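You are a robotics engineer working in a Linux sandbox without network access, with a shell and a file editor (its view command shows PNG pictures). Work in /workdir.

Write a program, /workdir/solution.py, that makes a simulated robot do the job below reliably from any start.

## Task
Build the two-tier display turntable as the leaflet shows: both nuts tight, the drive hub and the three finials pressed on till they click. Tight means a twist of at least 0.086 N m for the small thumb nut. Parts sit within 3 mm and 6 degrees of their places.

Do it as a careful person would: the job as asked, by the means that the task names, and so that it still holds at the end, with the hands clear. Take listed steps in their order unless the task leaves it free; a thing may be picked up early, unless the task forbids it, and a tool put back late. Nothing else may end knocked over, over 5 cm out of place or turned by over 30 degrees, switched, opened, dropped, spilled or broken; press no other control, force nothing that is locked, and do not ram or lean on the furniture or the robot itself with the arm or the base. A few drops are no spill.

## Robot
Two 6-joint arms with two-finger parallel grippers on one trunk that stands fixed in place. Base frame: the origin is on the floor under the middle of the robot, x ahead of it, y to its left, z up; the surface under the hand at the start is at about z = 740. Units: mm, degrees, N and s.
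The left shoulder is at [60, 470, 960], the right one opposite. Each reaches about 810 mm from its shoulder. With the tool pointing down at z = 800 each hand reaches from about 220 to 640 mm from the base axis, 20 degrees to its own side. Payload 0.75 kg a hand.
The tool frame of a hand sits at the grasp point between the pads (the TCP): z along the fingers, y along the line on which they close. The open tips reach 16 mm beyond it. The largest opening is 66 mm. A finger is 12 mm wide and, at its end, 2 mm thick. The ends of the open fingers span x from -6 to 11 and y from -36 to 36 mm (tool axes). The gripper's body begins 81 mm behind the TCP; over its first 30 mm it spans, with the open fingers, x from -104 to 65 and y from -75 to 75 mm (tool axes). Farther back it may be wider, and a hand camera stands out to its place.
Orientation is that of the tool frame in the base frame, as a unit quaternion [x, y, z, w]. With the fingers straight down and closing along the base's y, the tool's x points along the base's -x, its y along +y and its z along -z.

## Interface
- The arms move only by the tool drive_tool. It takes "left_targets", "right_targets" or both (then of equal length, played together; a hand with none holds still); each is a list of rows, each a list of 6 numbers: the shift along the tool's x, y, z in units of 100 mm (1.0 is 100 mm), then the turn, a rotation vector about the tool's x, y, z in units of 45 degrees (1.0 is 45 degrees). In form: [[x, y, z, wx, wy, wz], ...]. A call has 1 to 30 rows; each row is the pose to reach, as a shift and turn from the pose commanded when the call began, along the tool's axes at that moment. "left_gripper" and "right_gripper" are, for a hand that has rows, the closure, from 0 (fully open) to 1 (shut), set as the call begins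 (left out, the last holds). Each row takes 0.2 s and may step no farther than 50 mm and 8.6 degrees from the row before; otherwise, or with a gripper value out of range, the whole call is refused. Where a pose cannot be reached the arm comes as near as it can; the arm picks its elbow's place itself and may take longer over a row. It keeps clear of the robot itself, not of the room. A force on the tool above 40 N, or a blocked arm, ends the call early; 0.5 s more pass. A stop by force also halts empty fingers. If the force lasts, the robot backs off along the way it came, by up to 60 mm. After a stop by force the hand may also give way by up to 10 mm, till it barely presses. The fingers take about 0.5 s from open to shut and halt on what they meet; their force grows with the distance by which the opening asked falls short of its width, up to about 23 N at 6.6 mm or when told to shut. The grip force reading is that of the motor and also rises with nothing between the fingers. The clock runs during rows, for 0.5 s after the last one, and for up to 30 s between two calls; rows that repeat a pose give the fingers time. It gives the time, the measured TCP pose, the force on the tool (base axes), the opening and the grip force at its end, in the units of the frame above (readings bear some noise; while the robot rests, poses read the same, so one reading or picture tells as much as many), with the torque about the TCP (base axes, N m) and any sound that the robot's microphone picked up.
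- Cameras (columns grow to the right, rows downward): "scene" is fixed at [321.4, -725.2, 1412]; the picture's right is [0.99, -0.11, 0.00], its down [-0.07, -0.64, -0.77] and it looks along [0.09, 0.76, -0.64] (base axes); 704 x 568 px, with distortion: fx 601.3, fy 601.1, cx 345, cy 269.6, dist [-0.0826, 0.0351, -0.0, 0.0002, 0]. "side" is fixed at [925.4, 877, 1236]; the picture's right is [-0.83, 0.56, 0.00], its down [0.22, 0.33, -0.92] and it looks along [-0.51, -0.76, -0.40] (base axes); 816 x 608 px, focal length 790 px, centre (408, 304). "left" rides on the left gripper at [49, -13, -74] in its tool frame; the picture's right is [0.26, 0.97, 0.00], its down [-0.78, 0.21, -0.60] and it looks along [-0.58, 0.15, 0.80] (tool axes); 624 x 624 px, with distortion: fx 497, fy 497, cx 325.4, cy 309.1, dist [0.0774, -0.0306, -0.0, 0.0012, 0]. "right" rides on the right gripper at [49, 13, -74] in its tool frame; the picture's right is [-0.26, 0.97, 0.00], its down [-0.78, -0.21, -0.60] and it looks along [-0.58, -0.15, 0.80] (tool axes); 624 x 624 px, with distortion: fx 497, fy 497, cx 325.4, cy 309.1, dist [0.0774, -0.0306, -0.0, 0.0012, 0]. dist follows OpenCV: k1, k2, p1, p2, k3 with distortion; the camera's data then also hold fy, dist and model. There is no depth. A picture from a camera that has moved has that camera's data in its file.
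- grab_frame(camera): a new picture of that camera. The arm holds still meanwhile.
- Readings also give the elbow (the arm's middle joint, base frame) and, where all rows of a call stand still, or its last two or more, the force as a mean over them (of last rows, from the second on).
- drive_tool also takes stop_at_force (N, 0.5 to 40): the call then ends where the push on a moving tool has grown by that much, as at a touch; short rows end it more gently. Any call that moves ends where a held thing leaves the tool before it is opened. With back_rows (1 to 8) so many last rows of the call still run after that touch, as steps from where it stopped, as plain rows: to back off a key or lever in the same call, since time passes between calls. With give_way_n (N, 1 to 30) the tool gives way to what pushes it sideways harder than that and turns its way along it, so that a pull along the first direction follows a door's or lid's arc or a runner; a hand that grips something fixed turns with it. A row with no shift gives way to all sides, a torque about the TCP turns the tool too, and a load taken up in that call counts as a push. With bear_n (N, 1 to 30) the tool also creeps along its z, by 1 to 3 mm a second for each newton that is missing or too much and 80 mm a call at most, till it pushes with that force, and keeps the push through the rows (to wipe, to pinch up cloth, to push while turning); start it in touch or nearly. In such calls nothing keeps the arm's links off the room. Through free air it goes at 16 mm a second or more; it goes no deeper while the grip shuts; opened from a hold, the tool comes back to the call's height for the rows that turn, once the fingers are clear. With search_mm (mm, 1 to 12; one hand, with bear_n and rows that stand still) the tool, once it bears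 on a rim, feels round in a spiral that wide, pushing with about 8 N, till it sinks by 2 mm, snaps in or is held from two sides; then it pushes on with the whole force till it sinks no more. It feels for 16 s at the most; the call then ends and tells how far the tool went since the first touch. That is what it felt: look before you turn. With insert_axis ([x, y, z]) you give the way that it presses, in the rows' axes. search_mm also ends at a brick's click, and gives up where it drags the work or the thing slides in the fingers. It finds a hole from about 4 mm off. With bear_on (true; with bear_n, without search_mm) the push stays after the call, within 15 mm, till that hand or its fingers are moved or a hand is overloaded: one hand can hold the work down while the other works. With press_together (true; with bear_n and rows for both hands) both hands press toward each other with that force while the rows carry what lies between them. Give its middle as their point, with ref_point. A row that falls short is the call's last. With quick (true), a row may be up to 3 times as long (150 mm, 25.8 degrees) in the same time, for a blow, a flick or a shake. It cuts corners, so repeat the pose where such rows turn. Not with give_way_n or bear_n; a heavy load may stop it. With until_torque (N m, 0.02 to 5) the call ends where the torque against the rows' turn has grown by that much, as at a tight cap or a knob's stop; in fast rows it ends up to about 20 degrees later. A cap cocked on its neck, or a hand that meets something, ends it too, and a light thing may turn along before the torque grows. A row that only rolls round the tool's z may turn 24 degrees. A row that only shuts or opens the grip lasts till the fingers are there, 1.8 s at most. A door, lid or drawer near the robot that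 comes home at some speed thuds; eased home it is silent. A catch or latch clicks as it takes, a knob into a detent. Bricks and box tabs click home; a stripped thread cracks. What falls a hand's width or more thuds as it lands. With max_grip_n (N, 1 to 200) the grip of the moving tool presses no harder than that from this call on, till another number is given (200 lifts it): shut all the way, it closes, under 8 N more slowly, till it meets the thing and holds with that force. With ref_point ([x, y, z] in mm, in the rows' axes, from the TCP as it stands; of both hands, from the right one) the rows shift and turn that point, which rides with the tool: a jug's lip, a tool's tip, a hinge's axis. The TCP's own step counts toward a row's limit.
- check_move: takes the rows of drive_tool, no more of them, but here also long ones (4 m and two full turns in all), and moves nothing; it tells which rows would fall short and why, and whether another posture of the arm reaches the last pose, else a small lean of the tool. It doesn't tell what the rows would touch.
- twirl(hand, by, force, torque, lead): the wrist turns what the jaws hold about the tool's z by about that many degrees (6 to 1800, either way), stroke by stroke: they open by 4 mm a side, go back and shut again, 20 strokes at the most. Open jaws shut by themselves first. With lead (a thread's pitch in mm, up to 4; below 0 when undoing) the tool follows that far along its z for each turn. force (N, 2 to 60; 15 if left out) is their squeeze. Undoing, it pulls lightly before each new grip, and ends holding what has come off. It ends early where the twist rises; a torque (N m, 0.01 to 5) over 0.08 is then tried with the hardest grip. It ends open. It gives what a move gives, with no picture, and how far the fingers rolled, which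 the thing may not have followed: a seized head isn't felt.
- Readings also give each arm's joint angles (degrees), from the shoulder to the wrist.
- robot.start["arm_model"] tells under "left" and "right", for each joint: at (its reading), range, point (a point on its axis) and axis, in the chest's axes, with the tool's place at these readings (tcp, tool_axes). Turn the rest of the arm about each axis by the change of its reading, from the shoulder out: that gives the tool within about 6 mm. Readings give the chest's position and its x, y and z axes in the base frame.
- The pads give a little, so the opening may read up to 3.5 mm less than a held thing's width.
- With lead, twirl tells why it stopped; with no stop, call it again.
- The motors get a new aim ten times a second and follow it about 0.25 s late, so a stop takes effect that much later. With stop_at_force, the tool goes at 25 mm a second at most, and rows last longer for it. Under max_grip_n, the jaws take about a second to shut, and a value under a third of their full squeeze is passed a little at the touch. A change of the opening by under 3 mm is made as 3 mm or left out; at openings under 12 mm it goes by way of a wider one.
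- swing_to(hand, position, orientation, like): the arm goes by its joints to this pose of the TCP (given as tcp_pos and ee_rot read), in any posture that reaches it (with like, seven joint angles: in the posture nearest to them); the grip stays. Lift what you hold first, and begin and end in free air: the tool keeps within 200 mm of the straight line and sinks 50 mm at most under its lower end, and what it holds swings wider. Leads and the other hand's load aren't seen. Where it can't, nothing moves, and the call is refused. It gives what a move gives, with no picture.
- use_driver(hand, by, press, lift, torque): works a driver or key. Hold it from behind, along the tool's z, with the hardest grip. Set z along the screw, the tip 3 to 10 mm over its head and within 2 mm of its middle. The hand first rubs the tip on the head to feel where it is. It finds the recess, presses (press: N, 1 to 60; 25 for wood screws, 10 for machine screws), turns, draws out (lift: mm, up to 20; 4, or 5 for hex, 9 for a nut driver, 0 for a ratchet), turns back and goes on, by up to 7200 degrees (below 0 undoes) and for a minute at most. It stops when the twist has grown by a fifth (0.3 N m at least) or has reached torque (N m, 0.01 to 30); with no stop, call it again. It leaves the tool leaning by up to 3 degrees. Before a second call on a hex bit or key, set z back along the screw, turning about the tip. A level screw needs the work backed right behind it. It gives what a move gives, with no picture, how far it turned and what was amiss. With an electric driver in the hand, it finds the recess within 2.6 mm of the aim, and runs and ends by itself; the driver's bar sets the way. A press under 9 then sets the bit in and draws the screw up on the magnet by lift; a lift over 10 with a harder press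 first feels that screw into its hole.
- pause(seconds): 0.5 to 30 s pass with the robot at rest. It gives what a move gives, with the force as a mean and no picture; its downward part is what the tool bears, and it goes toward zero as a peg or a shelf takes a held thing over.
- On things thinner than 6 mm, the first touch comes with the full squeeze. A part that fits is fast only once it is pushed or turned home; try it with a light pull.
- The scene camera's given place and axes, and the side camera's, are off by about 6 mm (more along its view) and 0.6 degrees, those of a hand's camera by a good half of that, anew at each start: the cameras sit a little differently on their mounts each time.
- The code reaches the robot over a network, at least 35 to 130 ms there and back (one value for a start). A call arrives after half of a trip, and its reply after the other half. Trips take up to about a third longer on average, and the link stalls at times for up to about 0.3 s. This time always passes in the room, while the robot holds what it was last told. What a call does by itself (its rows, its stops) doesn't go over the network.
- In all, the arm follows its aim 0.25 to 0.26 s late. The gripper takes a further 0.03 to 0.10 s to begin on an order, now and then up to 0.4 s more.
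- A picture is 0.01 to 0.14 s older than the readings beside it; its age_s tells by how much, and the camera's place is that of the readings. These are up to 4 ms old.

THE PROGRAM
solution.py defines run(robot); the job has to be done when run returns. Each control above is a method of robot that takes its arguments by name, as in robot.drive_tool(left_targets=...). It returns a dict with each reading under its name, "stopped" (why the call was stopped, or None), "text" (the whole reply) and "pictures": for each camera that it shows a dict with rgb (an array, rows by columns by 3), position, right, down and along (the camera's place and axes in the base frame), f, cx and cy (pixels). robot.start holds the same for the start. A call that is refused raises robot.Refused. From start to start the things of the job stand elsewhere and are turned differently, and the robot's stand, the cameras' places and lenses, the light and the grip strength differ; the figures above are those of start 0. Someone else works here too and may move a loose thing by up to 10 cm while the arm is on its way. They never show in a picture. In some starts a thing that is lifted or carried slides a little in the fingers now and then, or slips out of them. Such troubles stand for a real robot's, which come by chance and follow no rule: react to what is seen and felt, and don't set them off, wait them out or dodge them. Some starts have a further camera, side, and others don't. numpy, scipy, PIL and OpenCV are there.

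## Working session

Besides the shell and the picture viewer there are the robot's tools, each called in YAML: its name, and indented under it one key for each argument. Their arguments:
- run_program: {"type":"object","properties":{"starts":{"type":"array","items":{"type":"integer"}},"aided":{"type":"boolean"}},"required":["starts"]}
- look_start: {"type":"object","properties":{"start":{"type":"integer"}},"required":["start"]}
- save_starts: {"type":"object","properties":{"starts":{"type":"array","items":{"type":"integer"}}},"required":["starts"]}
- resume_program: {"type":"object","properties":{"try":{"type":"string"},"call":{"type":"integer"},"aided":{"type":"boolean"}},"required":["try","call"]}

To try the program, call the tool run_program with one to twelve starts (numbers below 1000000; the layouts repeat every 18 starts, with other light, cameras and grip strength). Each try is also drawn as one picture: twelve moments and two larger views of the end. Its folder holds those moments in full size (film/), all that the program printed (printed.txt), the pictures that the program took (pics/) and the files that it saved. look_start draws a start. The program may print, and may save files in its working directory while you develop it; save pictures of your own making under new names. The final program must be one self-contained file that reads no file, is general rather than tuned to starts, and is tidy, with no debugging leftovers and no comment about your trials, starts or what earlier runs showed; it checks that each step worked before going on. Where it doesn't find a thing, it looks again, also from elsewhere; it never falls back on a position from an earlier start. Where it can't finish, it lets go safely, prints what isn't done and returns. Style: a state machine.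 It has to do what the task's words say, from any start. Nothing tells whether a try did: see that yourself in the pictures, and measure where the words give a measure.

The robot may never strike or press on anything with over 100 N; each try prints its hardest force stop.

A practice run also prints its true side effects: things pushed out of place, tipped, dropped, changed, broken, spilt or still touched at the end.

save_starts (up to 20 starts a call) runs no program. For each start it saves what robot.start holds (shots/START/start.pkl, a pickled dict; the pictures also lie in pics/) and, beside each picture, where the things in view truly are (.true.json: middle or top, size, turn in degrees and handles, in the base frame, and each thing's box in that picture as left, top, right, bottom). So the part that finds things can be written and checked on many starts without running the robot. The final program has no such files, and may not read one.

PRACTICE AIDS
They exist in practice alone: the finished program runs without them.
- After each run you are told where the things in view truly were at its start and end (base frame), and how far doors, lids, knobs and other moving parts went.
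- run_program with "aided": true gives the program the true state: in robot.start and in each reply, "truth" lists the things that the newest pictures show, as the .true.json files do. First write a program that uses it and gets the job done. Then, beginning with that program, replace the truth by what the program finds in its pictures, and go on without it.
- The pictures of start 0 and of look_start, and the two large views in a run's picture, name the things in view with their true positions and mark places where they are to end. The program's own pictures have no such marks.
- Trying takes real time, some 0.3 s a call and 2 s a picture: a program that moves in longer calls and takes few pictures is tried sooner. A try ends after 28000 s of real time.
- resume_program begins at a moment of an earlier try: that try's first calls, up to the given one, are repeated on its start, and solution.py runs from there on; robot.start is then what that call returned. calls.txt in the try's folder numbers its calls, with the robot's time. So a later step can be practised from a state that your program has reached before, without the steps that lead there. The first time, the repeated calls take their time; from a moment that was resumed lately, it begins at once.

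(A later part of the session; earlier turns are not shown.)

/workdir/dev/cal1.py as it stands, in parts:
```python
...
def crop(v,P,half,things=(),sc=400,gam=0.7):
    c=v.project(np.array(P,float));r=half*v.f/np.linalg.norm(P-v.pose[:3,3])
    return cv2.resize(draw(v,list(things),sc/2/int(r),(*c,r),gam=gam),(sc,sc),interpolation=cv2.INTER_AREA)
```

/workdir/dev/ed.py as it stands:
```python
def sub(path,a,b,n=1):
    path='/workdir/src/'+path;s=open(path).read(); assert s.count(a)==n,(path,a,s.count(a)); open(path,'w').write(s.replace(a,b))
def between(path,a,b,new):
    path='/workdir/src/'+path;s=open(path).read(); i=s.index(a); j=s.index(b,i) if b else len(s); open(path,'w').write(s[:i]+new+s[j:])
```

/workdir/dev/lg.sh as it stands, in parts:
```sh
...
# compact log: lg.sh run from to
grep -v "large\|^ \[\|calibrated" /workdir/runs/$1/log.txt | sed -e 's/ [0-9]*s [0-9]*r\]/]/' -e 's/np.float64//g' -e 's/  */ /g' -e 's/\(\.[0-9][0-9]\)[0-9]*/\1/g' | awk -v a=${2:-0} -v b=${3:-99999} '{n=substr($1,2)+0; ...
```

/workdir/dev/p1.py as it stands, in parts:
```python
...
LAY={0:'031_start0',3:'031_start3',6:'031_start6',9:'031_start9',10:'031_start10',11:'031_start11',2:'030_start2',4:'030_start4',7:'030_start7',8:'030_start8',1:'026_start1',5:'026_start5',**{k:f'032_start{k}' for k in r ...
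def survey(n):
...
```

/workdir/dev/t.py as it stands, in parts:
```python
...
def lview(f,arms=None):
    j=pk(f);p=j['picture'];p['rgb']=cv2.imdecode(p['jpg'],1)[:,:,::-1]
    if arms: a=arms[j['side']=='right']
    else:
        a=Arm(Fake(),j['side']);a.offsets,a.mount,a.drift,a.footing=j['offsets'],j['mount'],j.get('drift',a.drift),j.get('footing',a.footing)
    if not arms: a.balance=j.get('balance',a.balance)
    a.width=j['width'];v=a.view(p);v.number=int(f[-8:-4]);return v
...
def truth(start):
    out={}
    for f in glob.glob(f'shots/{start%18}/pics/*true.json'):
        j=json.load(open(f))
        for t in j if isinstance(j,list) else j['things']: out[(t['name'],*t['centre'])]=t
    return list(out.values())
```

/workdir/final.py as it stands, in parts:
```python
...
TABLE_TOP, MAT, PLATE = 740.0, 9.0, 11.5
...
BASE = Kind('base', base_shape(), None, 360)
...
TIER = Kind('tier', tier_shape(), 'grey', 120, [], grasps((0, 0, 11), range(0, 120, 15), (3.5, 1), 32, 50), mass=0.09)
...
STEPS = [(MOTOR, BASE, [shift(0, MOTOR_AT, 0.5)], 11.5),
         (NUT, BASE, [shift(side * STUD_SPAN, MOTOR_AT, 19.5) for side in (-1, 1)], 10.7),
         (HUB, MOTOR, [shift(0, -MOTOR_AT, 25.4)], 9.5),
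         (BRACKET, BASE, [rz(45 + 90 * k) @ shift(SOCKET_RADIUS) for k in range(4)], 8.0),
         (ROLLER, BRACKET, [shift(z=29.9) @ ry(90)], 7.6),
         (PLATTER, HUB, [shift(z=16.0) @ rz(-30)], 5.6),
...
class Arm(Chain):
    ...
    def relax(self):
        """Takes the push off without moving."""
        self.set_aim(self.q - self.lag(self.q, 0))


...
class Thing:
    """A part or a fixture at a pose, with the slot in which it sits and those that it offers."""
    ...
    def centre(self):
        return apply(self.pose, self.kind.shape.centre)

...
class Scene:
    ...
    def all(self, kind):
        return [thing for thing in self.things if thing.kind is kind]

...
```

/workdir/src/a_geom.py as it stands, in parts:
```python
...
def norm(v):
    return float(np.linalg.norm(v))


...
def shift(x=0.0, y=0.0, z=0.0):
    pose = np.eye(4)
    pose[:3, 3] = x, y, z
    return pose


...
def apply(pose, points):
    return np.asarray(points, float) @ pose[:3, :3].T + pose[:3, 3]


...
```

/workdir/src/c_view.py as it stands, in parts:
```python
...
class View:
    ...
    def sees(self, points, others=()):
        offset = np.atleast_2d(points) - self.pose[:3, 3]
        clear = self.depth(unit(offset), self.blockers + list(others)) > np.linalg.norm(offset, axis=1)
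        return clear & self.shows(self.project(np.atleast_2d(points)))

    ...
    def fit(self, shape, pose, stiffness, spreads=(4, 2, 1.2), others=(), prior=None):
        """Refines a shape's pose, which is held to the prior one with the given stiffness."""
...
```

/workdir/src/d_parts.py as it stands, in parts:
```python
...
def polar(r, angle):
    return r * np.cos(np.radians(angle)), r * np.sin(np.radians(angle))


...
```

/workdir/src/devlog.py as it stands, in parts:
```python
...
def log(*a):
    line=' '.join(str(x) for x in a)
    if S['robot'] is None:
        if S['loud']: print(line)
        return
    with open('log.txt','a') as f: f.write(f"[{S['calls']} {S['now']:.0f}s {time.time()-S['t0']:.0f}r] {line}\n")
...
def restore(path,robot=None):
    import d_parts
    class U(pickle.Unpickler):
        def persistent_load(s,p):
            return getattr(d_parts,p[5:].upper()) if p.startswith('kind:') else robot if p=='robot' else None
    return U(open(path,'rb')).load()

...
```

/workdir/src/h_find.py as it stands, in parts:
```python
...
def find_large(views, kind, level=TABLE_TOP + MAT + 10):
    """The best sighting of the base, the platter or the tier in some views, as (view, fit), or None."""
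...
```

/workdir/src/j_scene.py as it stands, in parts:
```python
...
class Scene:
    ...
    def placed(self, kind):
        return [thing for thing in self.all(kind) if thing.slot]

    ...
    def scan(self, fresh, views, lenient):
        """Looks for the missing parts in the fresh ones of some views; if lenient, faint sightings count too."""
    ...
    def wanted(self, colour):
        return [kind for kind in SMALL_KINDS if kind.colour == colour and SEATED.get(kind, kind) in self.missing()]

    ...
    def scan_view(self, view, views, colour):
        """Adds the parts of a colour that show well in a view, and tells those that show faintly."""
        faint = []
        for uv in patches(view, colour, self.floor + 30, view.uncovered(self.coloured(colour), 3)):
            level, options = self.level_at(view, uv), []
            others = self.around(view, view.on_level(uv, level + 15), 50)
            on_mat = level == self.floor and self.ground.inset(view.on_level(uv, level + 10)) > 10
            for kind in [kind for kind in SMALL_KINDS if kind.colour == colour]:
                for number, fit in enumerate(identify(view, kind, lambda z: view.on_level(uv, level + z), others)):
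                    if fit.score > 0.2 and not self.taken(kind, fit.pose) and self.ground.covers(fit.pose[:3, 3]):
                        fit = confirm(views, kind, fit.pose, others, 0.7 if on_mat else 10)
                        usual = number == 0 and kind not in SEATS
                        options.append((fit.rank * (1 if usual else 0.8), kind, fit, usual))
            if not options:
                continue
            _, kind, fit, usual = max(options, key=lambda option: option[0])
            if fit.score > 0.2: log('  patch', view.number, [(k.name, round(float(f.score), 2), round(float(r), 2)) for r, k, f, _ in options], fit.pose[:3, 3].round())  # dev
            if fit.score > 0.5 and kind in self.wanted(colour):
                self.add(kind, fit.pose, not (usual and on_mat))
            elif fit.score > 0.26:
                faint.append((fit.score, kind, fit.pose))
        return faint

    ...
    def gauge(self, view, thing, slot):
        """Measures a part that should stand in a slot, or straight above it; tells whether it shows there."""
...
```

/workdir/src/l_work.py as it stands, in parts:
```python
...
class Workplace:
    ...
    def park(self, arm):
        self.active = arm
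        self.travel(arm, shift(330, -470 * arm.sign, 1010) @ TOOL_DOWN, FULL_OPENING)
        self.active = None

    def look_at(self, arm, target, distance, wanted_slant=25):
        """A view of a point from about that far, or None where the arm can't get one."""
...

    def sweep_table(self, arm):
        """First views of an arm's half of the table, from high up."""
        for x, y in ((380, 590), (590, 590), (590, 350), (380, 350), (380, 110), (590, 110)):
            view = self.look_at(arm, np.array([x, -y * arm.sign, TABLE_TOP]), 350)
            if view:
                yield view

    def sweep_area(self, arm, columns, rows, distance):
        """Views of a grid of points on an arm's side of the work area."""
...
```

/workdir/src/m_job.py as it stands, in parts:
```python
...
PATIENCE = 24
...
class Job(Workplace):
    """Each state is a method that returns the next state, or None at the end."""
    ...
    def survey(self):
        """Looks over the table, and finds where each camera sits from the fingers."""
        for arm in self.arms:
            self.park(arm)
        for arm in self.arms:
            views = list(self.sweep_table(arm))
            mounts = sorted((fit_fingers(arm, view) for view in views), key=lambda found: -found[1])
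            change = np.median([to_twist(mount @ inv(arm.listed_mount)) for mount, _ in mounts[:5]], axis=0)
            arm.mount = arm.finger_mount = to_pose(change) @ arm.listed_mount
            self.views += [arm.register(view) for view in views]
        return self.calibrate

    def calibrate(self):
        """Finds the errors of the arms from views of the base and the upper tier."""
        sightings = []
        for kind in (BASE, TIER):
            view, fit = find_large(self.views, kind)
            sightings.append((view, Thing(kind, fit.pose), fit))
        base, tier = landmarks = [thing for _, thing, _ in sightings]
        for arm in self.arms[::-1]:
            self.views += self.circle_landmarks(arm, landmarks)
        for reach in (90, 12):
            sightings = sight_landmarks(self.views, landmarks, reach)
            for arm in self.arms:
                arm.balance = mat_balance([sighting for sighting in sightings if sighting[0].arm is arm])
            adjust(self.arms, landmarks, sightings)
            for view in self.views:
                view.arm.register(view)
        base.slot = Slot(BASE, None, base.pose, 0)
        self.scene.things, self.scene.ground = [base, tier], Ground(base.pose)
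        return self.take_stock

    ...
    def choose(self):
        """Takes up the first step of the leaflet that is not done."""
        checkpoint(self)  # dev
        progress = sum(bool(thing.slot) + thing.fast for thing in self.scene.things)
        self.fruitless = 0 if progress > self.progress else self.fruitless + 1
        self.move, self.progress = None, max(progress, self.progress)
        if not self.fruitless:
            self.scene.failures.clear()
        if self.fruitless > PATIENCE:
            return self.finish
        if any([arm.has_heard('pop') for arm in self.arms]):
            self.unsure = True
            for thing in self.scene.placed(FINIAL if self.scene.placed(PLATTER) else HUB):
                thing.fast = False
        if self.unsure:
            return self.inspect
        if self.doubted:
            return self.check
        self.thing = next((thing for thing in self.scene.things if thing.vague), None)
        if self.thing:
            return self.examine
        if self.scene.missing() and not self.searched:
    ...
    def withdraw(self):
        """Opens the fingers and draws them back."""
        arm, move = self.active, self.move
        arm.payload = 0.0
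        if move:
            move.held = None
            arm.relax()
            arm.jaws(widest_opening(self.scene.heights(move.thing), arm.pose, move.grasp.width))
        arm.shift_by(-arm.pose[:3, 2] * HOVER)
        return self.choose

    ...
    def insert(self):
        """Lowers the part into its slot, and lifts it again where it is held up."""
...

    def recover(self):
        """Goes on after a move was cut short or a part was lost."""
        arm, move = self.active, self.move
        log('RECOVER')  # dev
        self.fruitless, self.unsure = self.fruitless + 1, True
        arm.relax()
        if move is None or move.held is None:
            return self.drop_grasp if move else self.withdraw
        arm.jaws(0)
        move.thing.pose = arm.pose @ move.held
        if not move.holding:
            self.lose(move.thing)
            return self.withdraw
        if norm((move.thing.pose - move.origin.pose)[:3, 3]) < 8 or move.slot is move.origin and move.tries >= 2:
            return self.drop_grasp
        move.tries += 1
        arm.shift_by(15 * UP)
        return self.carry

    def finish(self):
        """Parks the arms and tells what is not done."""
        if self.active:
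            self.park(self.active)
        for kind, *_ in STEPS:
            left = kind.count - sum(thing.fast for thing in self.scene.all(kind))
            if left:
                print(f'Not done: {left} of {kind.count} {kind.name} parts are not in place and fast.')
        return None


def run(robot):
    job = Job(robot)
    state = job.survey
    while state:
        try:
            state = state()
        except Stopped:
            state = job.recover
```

```bash
cd /workdir && export OMP_NUM_THREADS=1 && cat dev/p1.py | head -40; ls runs/034_start5/ck | tr '\n' ' '; cat > /tmp/g.py <<'EOF'
import sys;sys.path.insert(0,'/workdir/dev')
from t import *
print([(t['name'],t['centre']) for t in truth(1) if 'pillar' in t['name']])
print([(t['name'],t['centre']) for t in truth(14) if 'brack' in t['name']])
EOF
python /tmp/g.py; grep -n "gauge pillar" runs/034_start5/log.txt | head -30 | cut -c1-120
```

```text
from t import *
import os
LAY={0:'031_start0',3:'031_start3',6:'031_start6',9:'031_start9',10:'031_start10',11:'031_start11',2:'030_start2',4:'030_start4',7:'030_start7',8:'030_start8',1:'026_start1',5:'026_start5',**{k:f'032_start{k}' for k in range(12,18)}}
def survey(n):
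    os.makedirs('dev/surv',exist_ok=True)
    p=f'dev/surv/{n}.pkl'
    if not os.path.exists(p):
        import shutil;shutil.copy(sorted(glob.glob(f'runs/{LAY[n]}/ck/*.pkl'))[0],p)
    import d_parts;d_parts.FENCE=None
    job=devlog.restore(p);sc=job.scene;sc.failures=[];sc.things=[t for t in sc.things if t.kind]
    sc.ground=Ground(sc.all(BASE)[0].pose);sc.lost=[]
    if n==6 and not sc.all(MOTOR): sc.things.append(Thing(MOTOR,shift(590,-36,sc.floor)))
    if n==9 and not sc.all(MOTOR): sc.things.append(Thing(MOTOR,shift(574,-31,sc.floor)@rz(-76)@shift(*-MOTOR.shape.centre[:2])))
    for t in sc.things:
        t.slots=Thing(t.kind,t.pose).slots;t.mapped=t.assessed=None
        for s in t.slots: s.parent=t
    return job
def why(job,t,slots,n):
    sc=job.scene;H=sc.heights(t);free=Heights([],sc.ground,t);P=Planner(sc,job.arms)
    def d(pose,H):
        c,T=P.table(t.kind,pose,H)
        return ' '.join('-' if not np.isfinite(c[a].min()) else f"{c[a].min():.0f}({tilt_of(T[a])[np.isfinite(c[a])].min():.0f}-{tilt_of(T[a])[np.isfinite(c[a])].max():.0f})" for a in (0,1))
    print('  ',n,t.kind.name,t.centre.round(),'axis',t.pose[:3,2].round(2),'bottom',round(t.bottom-sc.floor),'pick',d(t.pose,H),'| free',d(t.pose,free),'| place',[d(s.pose,H) for s in slots],flush=True)
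def simulate(job,n):
    sc=job.scene;t0=time.time();out=[];devlog.S['loud']=False;P=Planner(sc,job.arms)
    if sc.missing(): out.append('MISSING '+str([k.name for k in sc.missing()]))
    for kind,*_ in STEPS:
        k=0
        while sc.open_slots(kind) and sc.loose(kind):
            slots,th=sc.open_slots(kind),sc.loose(kind)
            tr=P.look_ahead(kind) or P.advance(th,slots);k+=1
            if tr is None or k>14:
                out.append(f'{kind.name.upper()}-FAIL{[t.centre.round().astype(int).tolist() for t in th]}')
                for t in th: why(job,t,slots,n)
                for t,s in zip(th,slots): t.pose=s.pose;t.slot=s
                break
            K=tr.thing.kind;H=sc.heights(tr.thing);a=job.arms.index(tr.arm)
            c,T=P.table(K,tr.slot.pose,H);g=K.grasps.index(tr.grasp);c0=P.table(K,tr.thing.pose,H)[0][a,g]
            if not tr.slot.final or c0>5 or c[a,g]>5: out.append(f"{K.name[:3]}{'' if tr.slot.final else '*' if K is kind else '!'}:{tr.arm.side[0]}{tilt_of(tr.tool):.0f}/{c0:.0f}>{tilt_of(T[a,g]):.0f}/{c[a,g]:.0f}"+(str(tr.slot.pose[:3,3].astype(int).tolist()) if K is TIER and not tr.slot.final else ''))
            tr.thing.pose=T[a,g]@inv(tr.grasp.pose)
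0064.pkl 0071.pkl 0101.pkl 0142.pkl 0190.pkl 0268.pkl 0299.pkl 0340.pkl 0418.pkl 0455.pkl 0483.pkl 0521.pkl 0555.pkl 0584.pkl 0615.pkl 0653.pkl 0691.pkl 0732.pkl 0772.pkl 0810.pkl 0812.pkl 0845.pkl 0890.pkl 0896.pkl 0910.pkl 0916.pkl 0953.pkl 0981.pkl 0989.pkl 1030.pkl 1032.pkl 1059.pkl 1148.pkl 1154.pkl 1156.pkl 1163.pkl 1170.pkl 1172.pkl 1179.pkl 1185.pkl 1187.pkl 1259.pkl 1265.pkl 1338.pkl 1344.pkl 1417.pkl 1423.pkl 1496.pkl 1554.pkl [('pillar', [505.0, -60.0, 788.0]), ('pillar', [505.0, -110.0, 788.0]), ('pillar', [505.0, -160.0, 788.0])]
[('roller bracket', [439.0, 139.0, 766.0]), ('roller bracket', [660.0, 382.0, 766.0]), ('roller bracket', [311.0, 672.0, 766.0]), ('roller bracket', [313.0, 582.0, 766.0])]
658:[890 1294s 1477r] gauge pillar 0.68 141 [ 0.04 -0.    0.37] [-0.16 -0.13 -0.  ]
699:[953 1383s 1566r] gauge pillar 0.6 141 [0.13 0.15 0.04] [-0.   -0.25  0.  ]
753:[1028 1474s 1649r] gauge pillar 0.22 140 [-0.24  0.19 -0.17] [-0.17  0.4   0.  ]
755:[1030 1478s 1653r] gauge pillar 0.47 162 [-0.05  0.59  1.55] [ 0.63 -0.09  0.  ]
758:[1032 1481s 1656r] gauge pillar 0.65 140 [ 0.33  0.11 -0.06] [-0.2  -0.05 -0.  ]
759:[1032 1481s 1656r] gauge pillar 0.45 141 [ 0.38 -0.06 -0.61] [-0.17 -0.27 -0.  ]
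760:[1032 1481s 1656r] gauge pillar 0.55 122 [0.11 0.56 1.52] [-0.62  0.14 -0.  ]
883:[1156 1674s 1918r] gauge pillar 0.39 141 [-0.01  0.07 -0.28] [ 0.17 -0.19 -0.  ]
886:[1158 1680s 1924r] gauge pillar 0.2 135 [ 0.43  0.36 -1.17] [-0.15 -0.54 -0.  ]
889:[1161 1689s 1932r] gauge pillar 0.1 135 [ 0.18  0.08 -0.79] [-0.18  0.02  0.  ]
892:[1163 1693s 1935r] gauge pillar 0.09 137 [ 0.22  0.06 -0.47] [-0.13  0.05  0.  ]
903:[1170 1724s 1970r] gauge pillar 0.14 141 [0.07 0.07 0.06] [0.5  0.21 0.  ]
904:[1170 1724s 1970r] gauge pillar 0.2 141 [ 0.09  0.04 -0.47] [-0.53  0.28  0.  ]
907:[1172 1731s 1976r] gauge pillar 0.42 141 [-0.08  0.01  0.11] [0.07 0.44 0.  ]
910:[1174 1737s 1983r] gauge pillar 0.19 141 [-0.08 -0.23 -0.  ] [ 0.32  0.3  -0.  ]
913:[1176 1744s 1988r] gauge pillar 0.24 140 [-0.51  0.28 -0.52] [ 0.27 -0.18  0.  ]
916:[1179 1754s 1996r] gauge pillar 0.08 134 [-0.06 -0.01 -0.83] [ 0.05  0.33 -0.  ]
924:[1183 1768s 2013r] gauge pillar 0.17 141 [ 0.08  0.   -0.54] [ 0.25 -0.21  0.  ]
927:[1185 1774s 2020r] gauge pillar 0.21 140 [ 0.08  0.1  -0.57] [-0.39 -0.01 -0.  ]
930:[1187 1779s 2025r] gauge pillar 0.35 142 [-0.2   0.26 -0.26] [0.51 0.51 0.  ]
```

```bash
cd /workdir && export OMP_NUM_THREADS=1 && cat > /tmp/g.py <<'EOF'
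import sys;sys.path.insert(0,'/workdir/dev')
from p1 import *
n=1
job=survey(n);sc=job.scene
print([(t.kind.name,t.centre.round().tolist()) for t in sc.things if t.kind in (PILLAR,PLATTER,TIER)])
views=[lview(f,job.arms) for f in sorted(glob.glob(f'runs/{LAY[n]}/views/*.pkl'))[:28]]
sc.things=sc.all(BASE)+sc.all(TIER)
sc.scan(views,views,True)
P=np.array([293,415,795.])
ims=[crop(v,P,70,[t.body for t in sc.things if norm(t.centre-P)<50],300,text=str(v.number)) for v in views if v.sees(P[None])[0]]
cv2.imwrite('/tmp/o.png',np.hstack(ims[:5]))
EOF
python /tmp/g.py | grep -v large | cut -c1-200 | grep -i "pillar\|standing"
```

```text
[('tier', [589.0, -229.0, 777.0]), ('platter', [520.0, 427.0, 768.0]), ('pillar', [501.0, -68.0, 794.0]), ('pillar', [500.0, -168.0, 795.0]), ('pillar', [500.0, -118.0, 794.0])]
  patch 6 [('standing', 0.5, 0.31)] [294. 415. 757.]
found pillar  [293. 416. 796.] [-0. -0. -1.]
  patch 14 [('standing', 0.61, 0.54)] [501. -68. 755.]
found pillar  [501. -68. 794.] [-0. -0. -1.]
  patch 25 [('standing', 0.64, 0.57)] [ 500. -168.  755.]
found pillar  [ 500. -168.  794.] [ 0. -0.  2.]
```

View /tmp/o.png

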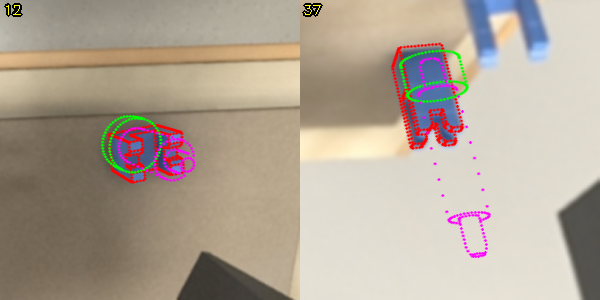

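```bash
cd /workdir && export OMP_NUM_THREADS=1 && cat > /tmp/e.py <<'EOF'
import sys;sys.path.insert(0,'/workdir/dev')
from ed import *
sub('j_scene.py',"if fit.score > 0.5 and kind in self.wanted(colour):","if fit.score > 0.5 and fit.rank > 0.36 and kind in self.wanted(colour):")
EOF
python /tmp/e.py; cat > /tmp/g.py <<'EOF'
import sys;sys.path.insert(0,'/workdir/dev')
from t import *
for run,pairs in (('034_start5',[(890,890),(953,953),(1030,1028),(1030,1030),(1032,1032)]),):
  for ck,vn in pairs:
    job=devlog.restore(f'runs/{run}/ck/{ck:04d}.pkl');sc=job.scene
    v=lview(f'runs/{run}/views/{vn:04d}.pkl',job.arms)
    for t in sc.placed(PILLAR):
        print(vn,t.centre.round(),end=' ');t.pose=t.slot.pose
        sc.gauge(v,t,t.slot)
import re
for run in ('034_start0','034_start9','034_start13'):
  for n in sorted({int(l[1:].split()[0]) for l in open(f'runs/{run}/log.txt') if 'gauge pillar' in l}):
    ck=[f for f in sorted(glob.glob(f'runs/{run}/ck/*.pkl')) if int(f[-8:-4])>=n][0]
    job=devlog.restore(ck);sc=job.scene
    v=lview(f'runs/{run}/views/{n:04d}.pkl',job.arms)
    for t in sc.placed(PILLAR):
        print(run,n,t.centre.round(),end=' ');t.pose=t.slot.pose
        sc.gauge(v,t,t.slot)
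EOF
python /tmp/g.py | sed 's/np.float64//g' | paste - - | cut -c1-170
```

```text
890 [537. 163. 846.]   ends [0.76, 0.76, 0.5]	gauge pillar 0.65 91 [-0.09  0.03  0.54] [-0.03 -0.2  -0.  ]
953 [491. 242. 846.]   ends [0.61, 0.24, 0.32]	gauge pillar 0.53 91 [-0.01  0.13  0.24] [-0.3   0.03  0.  ]
953 [537. 164. 846.]   ends [0.0, 0.0, 0.0]	gauge pillar 0.0 0 [0. 0. 0.] [ 0. -0.  0.]
1028 [491. 241. 846.]   ends [0.67, 0.67, 0.51]	gauge pillar 0.58 75 [ 0.16 -0.14  0.33] [0.22 0.06 0.  ]
1028 [537. 163. 846.]   ends [0.5, 0.24, 0.4]	gauge pillar 0.42 53 [ 0.15 -0.14  0.32] [ 0.08 -0.04  0.  ]
1028 [446. 163. 846.]   ends [0.27, 0.17, 0.34]	gauge pillar 0.29 74 [-0.28  0.17 77.59] [ -99.39 -149.77   -0.  ]
1030 [491. 241. 846.]   ends [0.75, 0.75, 0.54]	gauge pillar 0.64 75 [ 0.15 -0.02  0.38] [ 0.02 -0.3   0.  ]
1030 [537. 163. 846.]   ends [0.47, 0.43, 0.31]	gauge pillar 0.41 70 [-0.07 -0.13  0.52] [0.07 0.01 0.  ]
1030 [446. 163. 846.]   ends [0.25, 0.25, 0.4]	gauge pillar 0.34 74 [ 0.13  0.49 77.41] [173.4  -43.17   0.  ]
1032 [492. 241. 846.]   ends [0.78, 0.78, 0.61]	gauge pillar 0.66 90 [0.12 0.04 0.33] [-0.02 -0.35  0.  ]
1032 [537. 163. 846.]   ends [0.41, 0.41, 0.3]	gauge pillar 0.35 91 [ 0.03 -0.05  0.76] [ 0.38  0.04 -0.  ]
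1032 [447. 163. 846.]   ends [0.25, 0.27, 0.39]	gauge pillar 0.34 49 [ 0.23  0.31 77.77] [179.28   3.67   0.  ]
034_start0 1326 [533.  62. 852.]   ends [0.49, 0.25, 0.32]	gauge pillar 0.42 91 [-0.11  0.16 -0.09] [-0.13 -0.18 -0.  ]
034_start0 1329 [533.  62. 852.]   ends [0.76, 0.76, 0.5]	gauge pillar 0.65 91 [-0.04  0.01  0.48] [-0.19 -0.2  -0.  ]
034_start0 1374 [533.  62. 852.]   ends [0.0, 0.0, 0.0]	gauge pillar 0.0 0 [0. 0. 0.] [-0. -0.  0.]
034_start0 1374 [442.  63. 852.]   ends [0.43, 0.43, 0.29]	gauge pillar 0.37 91 [-0.17  0.07  0.22] [0.01 0.19 0.  ]
034_start0 1420 [488. 140. 852.]   ends [0.71, 0.25, 0.38]	gauge pillar 0.6 90 [-0.18 -0.01  0.06] [-0.33  0.13 -0.  ]
034_start0 1420 [533.  61. 852.]   ends [0.69, 0.28, 0.57]	gauge pillar 0.59 19 [ 0.07  0.08 -0.08] [ 0.05 -0.09 -0.  ]
034_start0 1420 [442.  62. 852.]   ends [0.61, 0.61, 0.58]	gauge pillar 0.52 17 [-0.1  -0.04 -0.54] [-0.23  0.02 -0.  ]
034_start0 1422 [488. 140. 851.]   ends [0.52, 0.52, 0.3]	gauge pillar 0.44 91 [-0.12  0.    0.6 ] [-0.35  0.1   0.  ]
034_start0 1422 [533.  61. 851.]   ends [0.74, 0.74, 0.54]	gauge pillar 0.64 91 [ 0.02 -0.    0.17] [-0.08 -0.04 -0.  ]
034_start0 1422 [442.  62. 851.]   ends [0.68, 0.68, 0.44]	gauge pillar 0.58 90 [-0.12  0.08  0.47] [ 0.55 -0.11 -0.  ]
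034_start9 832 [538. 118. 851.]   ends [0.64, 0.21, 0.42]	gauge pillar 0.54 91 [-0.01  0.    0.12] [ 0.06 -0.06  0.  ]
034_start9 873 [492. 197. 851.]   ends [0.58, 0.2, 0.31]	gauge pillar 0.49 91 [-0.02  0.15  0.11] [-0.39  0.02 -0.  ]
034_start9 873 [538. 119. 851.]   ends [0.0, 0.0, 0.0]	gauge pillar 0.0 0 [0. 0. 0.] [ 0. -0. -0.]
034_start9 914 [492. 197. 851.]   ends [0.65, 0.54, 0.5]	gauge pillar 0.55 86 [ 0.01  0.06 -0.32] [0.26 0.45 0.  ]
034_start9 914 [537. 119. 851.]   ends [0.31, 0.31, 0.32]	gauge pillar 0.27 10 [ 0.02 -0.01  2.02] [0.09 0.19 0.  ]
034_start9 914 [447. 119. 851.]   ends [0.44, 0.19, 0.28]	gauge pillar 0.38 91 [-0.11  0.06  0.19] [0.03 0.31 0.  ]
034_start9 917 [492. 196. 851.]   ends [0.53, 0.53, 0.3]	gauge pillar 0.46 91 [-0.04  0.12  0.53] [-0.27  0.21 -0.  ]
034_start9 917 [538. 118. 851.]   ends [0.75, 0.75, 0.52]	gauge pillar 0.64 91 [-0.02 -0.07  0.1 ] [-0.06  0.01  0.  ]
034_start9 917 [447. 118. 851.]   ends [0.64, 0.64, 0.46]	gauge pillar 0.55 90 [-0.12  0.04  0.3 ] [ 0.47 -0.1  -0.  ]
034_start13 913 [585. 222. 847.]   ends [0.63, 0.29, 0.43]	gauge pillar 0.54 91 [-0.02 -0.    0.08] [ 0.02  0.04 -0.  ]
034_start13 954 [538. 299. 848.]   ends [0.55, 0.27, 0.32]	gauge pillar 0.47 91 [-0.05  0.16  0.38] [-0.49  0.1  -0.  ]
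034_start13 954 [586. 222. 847.]   ends [0.0, 0.0, 0.0]	gauge pillar 0.0 0 [0. 0. 0.] [ 0.  0. -0.]
034_start13 968 [537. 299. 848.]   ends [0.65, 0.65, 0.51]	gauge pillar 0.55 91 [-0.08  0.04  0.26] [ 0.07 -0.01  0.  ]
034_start13 968 [586. 223. 848.]   ends [0.71, 0.71, 0.48]	gauge pillar 0.61 91 [-0.04  0.    0.61] [ 0.3  -0.15 -0.  ]
034_start13 1081 [538. 298. 848.]   ends [0.73, 0.73, 0.56]	gauge pillar 0.62 54 [-0.06  0.02  0.03] [ 0.06  0.27 -0.  ]
034_start13 1081 [586. 222. 848.]   ends [0.49, 0.25, 0.38]	gauge pillar 0.42 63 [ 0.05 -0.06 -0.02] [ 0.24 -0.11  0.  ]
034_start13 1081 [496. 218. 848.]   ends [0.38, 0.13, 0.25]	gauge pillar 0.32 83 [-0.01  0.04 -0.09] [-0.   -0.28  0.  ]
034_start13 1083 [538. 298. 848.]   ends [0.64, 0.5, 0.51]	gauge pillar 0.55 91 [-0.12  0.04 -0.08] [0.04 0.14 0.  ]
034_start13 1083 [586. 222. 848.]   ends [0.71, 0.35, 0.52]	gauge pillar 0.6 90 [-0.02 -0.08  0.24] [ 0.23 -0.1  -0.  ]
034_start13 1083 [496. 218. 848.]   ends [0.45, 0.46, 0.28]	gauge pillar 0.39 90 [-0.03 -0.06  1.02] [-0.27  0.51  0.  ]
034_start13 1085 [537. 298. 847.]   ends [0.66, 0.66, 0.55]	gauge pillar 0.57 90 [-0.08 -0.02  0.23] [-0.2  -0.14 -0.  ]
034_start13 1085 [586. 222. 847.]   ends [0.69, 0.69, 0.49]	gauge pillar 0.59 90 [-0.05 -0.01  0.28] [ 0.32 -0.01 -0.  ]
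034_start13 1085 [495. 218. 847.]   ends [0.43, 0.44, 0.29]	gauge pillar 0.37 91 [ 0.01 -0.08  0.68] [-0.21  0.24  0.  ]
```

```bash
cd /workdir && export OMP_NUM_THREADS=1 && cat > /tmp/e.py <<'EOF'
import sys;sys.path.insert(0,'/workdir/dev')
from ed import *
sub('m_job.py',"views = list(self.sweep_table(arm))","views = list(self.sweep_table(arm, shift(*polar(4 * self.fruitless, 25 * self.fruitless))))")
between('m_job.py',"        sightings = []\n        for kind in (BASE, TIER):","        for arm in self.arms[::-1]:","""        found = [find_large(self.views, kind) for kind in (BASE, TIER)]
        if not all(found):
            return self.choose
        base, tier = landmarks = [Thing(kind, fit.pose) for kind, (_, fit) in zip((BASE, TIER), found)]
""")
sub('m_job.py',"""            return self.finish
        if any([arm.has_heard""","""            return self.finish
        if not self.scene.things:
            self.fruitless += PATIENCE // 3
            return self.survey
        if any([arm.has_heard""")
between('m_job.py',"    def recover(self):","        arm.relax()\n        if move is None","""    def recover(self):
        \"\"\"Goes on after a move was cut short or a part was lost.\"\"\"
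        arm, move = self.active, self.move
        log('RECOVER')  # dev
        self.fruitless, self.unsure = self.fruitless + 1, True
        if self.fruitless > 1.5 * PATIENCE:
            return self.report
        if arm is None:
            return self.choose
""")
between('m_job.py',"    def finish(self):",None,"""    def finish(self):
        \"\"\"Takes the hands clear of the work.\"\"\"
        if self.active:
            self.park(self.active)
        return self.report

    def report(self):
        for kind, *_ in STEPS:
            left = kind.count - sum(thing.fast for thing in self.scene.all(kind))
            if left:
                print(f'Not done: {left} of {kind.count} {kind.name} parts are not in place and fast.')


def run(robot):
    job = Job(robot)
    state = job.survey
    while state:
        try:
            state = state()
        except (Stopped, robot.Refused, ValueError, cv2.error) as trouble:
            print(f'{state.__name__} was cut short: {trouble}')
            state = job.recover
""")
between('l_work.py',"    def sweep_table(self, arm):","            if view:\n                yield view\n\n    def sweep_area","""    def sweep_table(self, arm, aside):
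        \"\"\"Views of an arm's half of the table from high up; aside shifts the grid that they look at.\"\"\"
        for x, y in ((380, 590), (590, 590), (590, 350), (380, 350), (380, 110), (590, 110)):
            view = self.look_at(arm, apply(aside, [x, -y * arm.sign, TABLE_TOP]), 350)
""")
EOF
python /tmp/e.py; python dev/build.py; cat src/c_view.py
```

```text
LONG 2066 124 costs[self.arms.index(arm)] += near * (1 + 2 * (np.abs(apart
LONG 2141 123 costs = [self.pick_cost(thing, self.scene.heights(thing, *gr
LONG 2510 121 if self.scene.anchor(view, move.slot.parent, thing) is False
LONG 2523 123 return shift(*polar(0.9 * (self.move.tries >= 2), 100 * self
LONG 2529 125 left = arm.creep(shift(z=rest - 0.8) @ self.dithered(), move
LONG 2637 121 arm, tool = stance(self.arms, apply(thing.pose, height * UP)
unused: []
undefined: []
2697 lines
from b_shape import *  # dev

# ---------------------------------------------------------------------------
# Pictures, and fitting shapes to their edges
# ---------------------------------------------------------------------------

OPPONENT = np.float32([[1 / 3, 1 / 3, 1 / 3], [0.9, -0.9, 0], [0.45, 0.45, -0.9]])


def sample(image, uv):
    """Bilinear samples of an image at an array (n, m, 2) of pixels."""
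    if not uv.size:
        return np.zeros(uv.shape[:2] + image.shape[2:])
    return cv2.remap(image, np.ascontiguousarray(uv, np.float32), None, cv2.INTER_LINEAR,
                     borderMode=cv2.BORDER_REPLICATE)


class View:
    """An undistorted picture with the camera's pose and the things that may hide others in it."""

    def __init__(self, picture, pose=None, balance=np.ones(3)):
        self.f, self.middle = picture['f'], np.array([picture['cx'], picture['cy']], float)
        lens = np.array([[self.f, 0, picture['cx']], [0, picture.get('fy', self.f), picture['cy']], [0, 0, 1]])
        pinhole = lens.copy()
        pinhole[1, 1] = self.f
        self.size = np.array(picture['rgb'].shape[1::-1])
        maps = cv2.initUndistortRectifyMap(lens, np.array(picture.get('dist', np.zeros(5)), float), None,
                                           pinhole, tuple(self.size), cv2.CV_32FC1)
        rgb = cv2.remap(np.float32(picture['rgb']), *maps, cv2.INTER_CUBIC, borderMode=cv2.BORDER_REPLICATE)
        self.valid = cv2.erode(np.uint8((maps[0] > 0) & (maps[0] < self.size[0] - 1) & (maps[1] > 0)
                                        & (maps[1] < self.size[1] - 1)), np.ones((7, 7)), borderValue=0)
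        self.rgb = cv2.GaussianBlur(np.clip(rgb, 0, 255), (0, 0), 0.6)
        self.balance = np.float32(balance)
        self.lab = cv2.transform(self.rgb, OPPONENT)
        self.given = np.eye(4)
        self.given[:3] = np.c_[picture['right'], picture['down'], picture['along'], picture['position']]
        self.given = to_pose(to_twist(self.given))
        self.pose = self.given if pose is None else pose
        self.blockers, self.maps = [], {}

    def project(self, points):
        local = apply(inv(self.pose), points)
        return self.middle + self.f * local[..., :2] / np.maximum(local[..., 2:], 1e-3)

    def rays(self, uv):
        uv = np.asarray(uv, float)
        flat = np.concatenate([(uv - self.middle) / self.f, np.ones(uv.shape[:-1] + (1,))], -1)
        return unit(flat) @ self.pose[:3, :3].T

    def on_level(self, uv, z):
        rays = self.rays(uv)
        return self.pose[:3, 3] + rays * (z - self.pose[2, 3]) / np.minimum(rays[..., 2:], -1e-3)

    def shows(self, uv, mask=None):
        pixel = np.clip(np.round(uv), 0, self.size - 1).astype(int)
        return (self.valid if mask is None else mask)[pixel[..., 1], pixel[..., 0]] > 0

    def uncovered(self, bodies=(), margin=4):
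        """A mask of the pixels that show neither the fingers nor any of some (shape, pose) pairs."""
        mask = self.valid.copy()
        for shape, pose in self.blockers + list(bodies):
            for solid in shape.solids:
                corners = apply(pose, solid)
                if apply(inv(self.pose), corners)[:, 2].min() > 1:
                    cv2.fillConvexPoly(mask, cv2.convexHull(np.int32(self.project(corners).clip(-9999, 9999))), 0)
        return cv2.erode(mask, np.ones((2 * margin + 1,) * 2))

    def bare_of_fingers(self, uv):
        if 'scene' not in self.maps:
            self.maps['scene'] = self.uncovered()
        return self.shows(uv, self.maps['scene'])

    def scale_at(self, point):
        """Pixels for each mm at a point."""
        return self.f / max(apply(inv(self.pose), point)[2], 20)

    def shrunk(self, factor):
        if factor > 0.8:
            return self
        small = copy(self)
        small.rgb, small.lab, small.valid = (cv2.resize(image, None, None, factor, factor, cv2.INTER_AREA)
                                             for image in (self.rgb, self.lab, self.valid))
        small.f, small.middle = self.f * factor, (self.middle + 0.5) * factor - 0.5
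        small.size, small.maps = np.array(small.valid.shape[::-1]), {}
        small.valid[[0, -1]] = small.valid[:, [0, -1]] = 0
        return small

    def colour(self, name, lenient=False):
        """How much each pixel looks like the named colour, from 0 to 1. Leniently, metal may glare or mirror."""
        if (name, lenient) not in self.maps:
            like = np.float32(colour_likeness(name, self.rgb * self.balance))
            if lenient and name == 'brass':
                like = np.maximum(like, ramp(self.rgb[..., 0], 238, 250) * ramp(self.rgb[..., 1], 195, 215))
            if lenient and name == 'steel':
                like = cv2.dilate(like, np.ones((2 * int(self.f / 160) + 1,) * 2))
            self.maps[name, lenient] = like
        return self.maps[name, lenient]

    def border(self, name, uv, inward):
        """How well the border of a colour shows at some pixels, from 0.25 to 1."""
        rise = sample(self.colour(name, True), uv + 3 * inward) - sample(self.colour(name), uv - 3 * inward)
        return 0.25 + 0.75 * np.clip(1.6 * rise, 0, 1)

    def depth(self, rays, things, margin=0.0):
        """The distance along each ray to the nearest of some (shape, pose) pairs."""
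        nearest = np.full(len(rays), np.inf)
        for shape, pose in things:
            eye = apply(inv(pose), self.pose[:3, 3])
            nearest = np.minimum(nearest, shape.cast(eye, rays @ pose[:3, :3], -margin)[0])
        return nearest

    def sees(self, points, others=()):
        offset = np.atleast_2d(points) - self.pose[:3, 3]
        clear = self.depth(unit(offset), self.blockers + list(others)) > np.linalg.norm(offset, axis=1)
        return clear & self.shows(self.project(np.atleast_2d(points)))

    def edges(self, shape, pose, others=(), margin=0.8):
        """The visible edge samples of a shape: points, tangents, and the colours left and right of them."""
        eye = apply(inv(pose), self.pose[:3, 3])
        points, tangents, keep = shape.outline(eye)
        rays, reach = unit(points - eye), np.linalg.norm(points - eye, axis=1)
        aside = np.cross(rays, tangents)
        keep &= (np.linalg.norm(aside, axis=1) > 0.25) & self.shows(self.project(apply(pose, points)))
        index = np.flatnonzero(keep)
        index = index[shape.cast(eye, rays[index], 0.06)[0] > reach[index] - 0.1]
        hidden = self.depth(rays[index] @ pose[:3, :3].T, self.blockers + list(others), margin)
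        index = index[hidden > reach[index] + 0.5]
        names = np.array(shape.colours + [None], object)
        sides = []
        for side in (-1, 1):
            step = side * unit(aside[index]) * (2.0 / self.f + 0.25 / reach[index, None])
            distance, which = shape.cast(eye, unit(rays[index] + step))
            sides.append(names[np.where(np.isfinite(distance), which, -1)])
        return Edges(points[index], tangents[index], sides)

    def locate(self, edges, pose):
        """Pixels of edge samples, and the edges' normals there."""
        points = apply(pose, edges.points)
        uv = self.project(points)
        along = unit(self.project(points + 0.1 * edges.tangents @ pose[:3, :3].T) - uv)
        return uv, np.c_[-along[:, 1], along[:, 0]]

    def profiles(self, edges, uv, normal, reach):
        """Edge strength and quality along each normal, at whole pixels from -reach to reach."""
        steps = np.arange(-reach - 3, reach + 4)
        grid = uv[:, None] + steps[:, None] * normal[:, None]
        along = normal[:, None, ::-1] * [1.3, -1.3]
        lab = (sample(self.lab, grid) + sample(self.lab, grid + along) + sample(self.lab, grid - along)) / 3
        strength = np.linalg.norm(lab[:, 4:-2] - lab[:, 2:-4], axis=2)
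        contrast = strength / (lab[:, 3:-3, 0] + 30)
        quality = contrast**2 / (contrast**2 + 0.07**2)
        for name, sign in edges.signs.items():
            rows = sign != 0
            quality[rows] *= self.border(name, grid[rows, 3:-3], (sign[:, None] * normal)[rows, None])
        return strength, quality

    def match(self, edges, pose, spread):
        """For each sample the best edge near it: its pixel, the normal and how good it is."""
        uv, normal = self.locate(edges, pose)
        reach = int(np.ceil(2.5 * spread)) + 1
        strength, quality = self.profiles(edges, uv, normal, reach)
        before, here, after = strength[:, :-2], strength[:, 1:-1], strength[:, 2:]
        peak = (here >= before) & (here > after)
        offset = np.arange(1 - reach, reach) + peak * 0.5 * (after - before) / np.maximum(
            2 * here - before - after, 1e-6)
        quality = quality[:, 1:-1] * peak
        best = (np.arange(len(uv)), np.argmax(quality * np.exp(-0.5 * (offset / spread)**2), axis=1))
        return uv + offset[best][:, None] * normal, normal, quality[best]

    def agreement(self, edges, pose):
        """For each sample, how well an edge shows right there."""
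        target, _, quality = self.match(edges, pose, 1.2)
        return quality * np.exp(-0.5 * ((target - self.locate(edges, pose)[0])**2).sum(1) / 1.2**2)

    def slide(self, shape, pose, reach, others=()):
        """Shifts a shape across the picture, by up to reach pixels, to where its edges fit best."""
        edges = self.edges(shape, pose, others)
        if len(edges.points) < 8:
            return pose, 0.0
        uv, normal = self.locate(edges, pose)
        offsets = np.arange(-reach, reach + 1, 2.0)
        moves = np.stack(np.meshgrid(offsets, offsets), -1).reshape(-1, 2)
        rows = np.arange(0, len(uv), len(uv) // 200 + 1)
        grid = uv[rows, None] + moves
        a, b = (sample(self.lab, grid + 2 * side * normal[rows, None]) for side in (-1, 1))
        contrast = np.linalg.norm(b - a, axis=2) / (0.5 * (a + b)[..., 0] + 30)
        quality = contrast**2 / (contrast**2 + 0.12**2)
        for name, sign in edges.signs.items():
            quality *= np.where(sign[rows, None], self.border(name, grid, (sign[:, None] * normal)[rows, None]), 1)
        score = quality.mean(0)
        centre = apply(pose, edges.points.mean(0))
        offset = centre - self.pose[:3, 3]
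        ray = self.rays(self.project(centre) + moves[score.argmax()])
        return shift(*(ray * norm(offset) - offset)) @ pose, float(score.max())

    def fit(self, shape, pose, stiffness, spreads=(4, 2, 1.2), others=(), prior=None):
        """Refines a shape's pose, which is held to the prior one with the given stiffness."""
        prior = pose if prior is None else prior
        result = Fit(pose, 0.0, 0, stiffness)
        for i, spread in enumerate(spreads):
            if i in (0, len(spreads) - 1):
                edges = self.edges(shape, pose, others)
            if len(edges.points) < 8:
                return result
            target, normal, quality = self.match(edges, pose, spread)
            for _ in range(4):
                in_camera = inv(self.pose) @ pose
                x = apply(in_camera, edges.points)
                miss = ((target - self.middle - self.f * x[:, :2] / x[:, 2:]) * normal).sum(1)
                push = np.c_[normal, -(normal * x[:, :2]).sum(1) / x[:, 2]] * self.f / x[:, 2:] @ in_camera[:3, :3]
                rows = np.c_[push, np.radians(np.cross(edges.points, push))]
                weight = quality / (1 + (miss / (0.5 * spread))**2)**2
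                scale = 2.0 / (1 + weight.sum() / 60)
                information = scale * (rows.T * weight) @ rows + stiffness
                pull = scale * rows.T @ (weight * miss) - stiffness @ to_twist(inv(prior) @ pose)
                pose = pose @ to_pose(np.linalg.solve(information, pull))
        score = float(np.mean(quality * np.exp(-0.5 * (miss / 0.9)**2)))
        return Fit(pose, score, len(miss), information)


class Edges:
    """Edge samples of a shape in its own frame; signs tell on which side a colour lies."""

    def __init__(self, points, tangents, sides):
        self.points, self.tangents = points, tangents
        plain = (sides[0] == '') | (sides[1] == '')
        self.signs = {name: ((sides[1] == name).astype(int) - (sides[0] == name)) * ~(plain & (name == 'grey'))
                      for name in set(np.r_[sides[0], sides[1]]) if name}
        self.signs = {name: sign for name, sign in self.signs.items() if sign.any()}


class Fit:
    """A fitted pose, the share of its edges that were found, their number, and the pose's information."""

    def __init__(self, pose, score, count, information):
        self.pose, self.score, self.count, self.information = pose, score, count, information
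        self.rank = score


def doubt(pose, sigma, frame=None):
    """The stiffness that holds a pose within sigma, along and about the axes of a frame (or its own level ones)."""
    inside = inv(shift(*pose[:3, 3]) if frame is None else frame) @ pose
    axes = np.kron(np.eye(2), inside[:3, :3])
    axes[:3, 3:] = np.radians(np.cross(inside[:3, 3], inside[:3, :3].T).T)
    return axes.T @ np.diag(1 / np.square(np.array(sigma, float))) @ axes


def ramp(x, low, high):
    return np.clip((x - low) / (high - low), 0, 1)


def colour_likeness(name, rgb):
    r, g, b = (rgb[..., i] + 4 for i in range(3))
    if name == 'blue':
        return ramp(b / r, 1.25, 1.7)
    if name == 'green':
        return ramp(g / np.maximum(r, b), 1.12, 1.4)
    if name == 'red':
        return ramp(r / g, 1.5, 2.0) * ramp(b / g, 0.68, 0.82)
    if name == 'orange':
        return ramp(r / g, 1.45, 1.75) * ramp(b / g, 0.75, 0.62)
    if name == 'brass':
        return ramp(b / g, 0.66, 0.5) * ramp(r / g, 1.48, 1.33) * ramp(r / g, 0.85, 0.98)
    if name == 'black':
        return ramp(np.maximum(r, g), 95, 55)
    if name in ('grey', 'steel'):
        return ramp(b / r, 0.8, 0.96)
    raise KeyError(name)
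```

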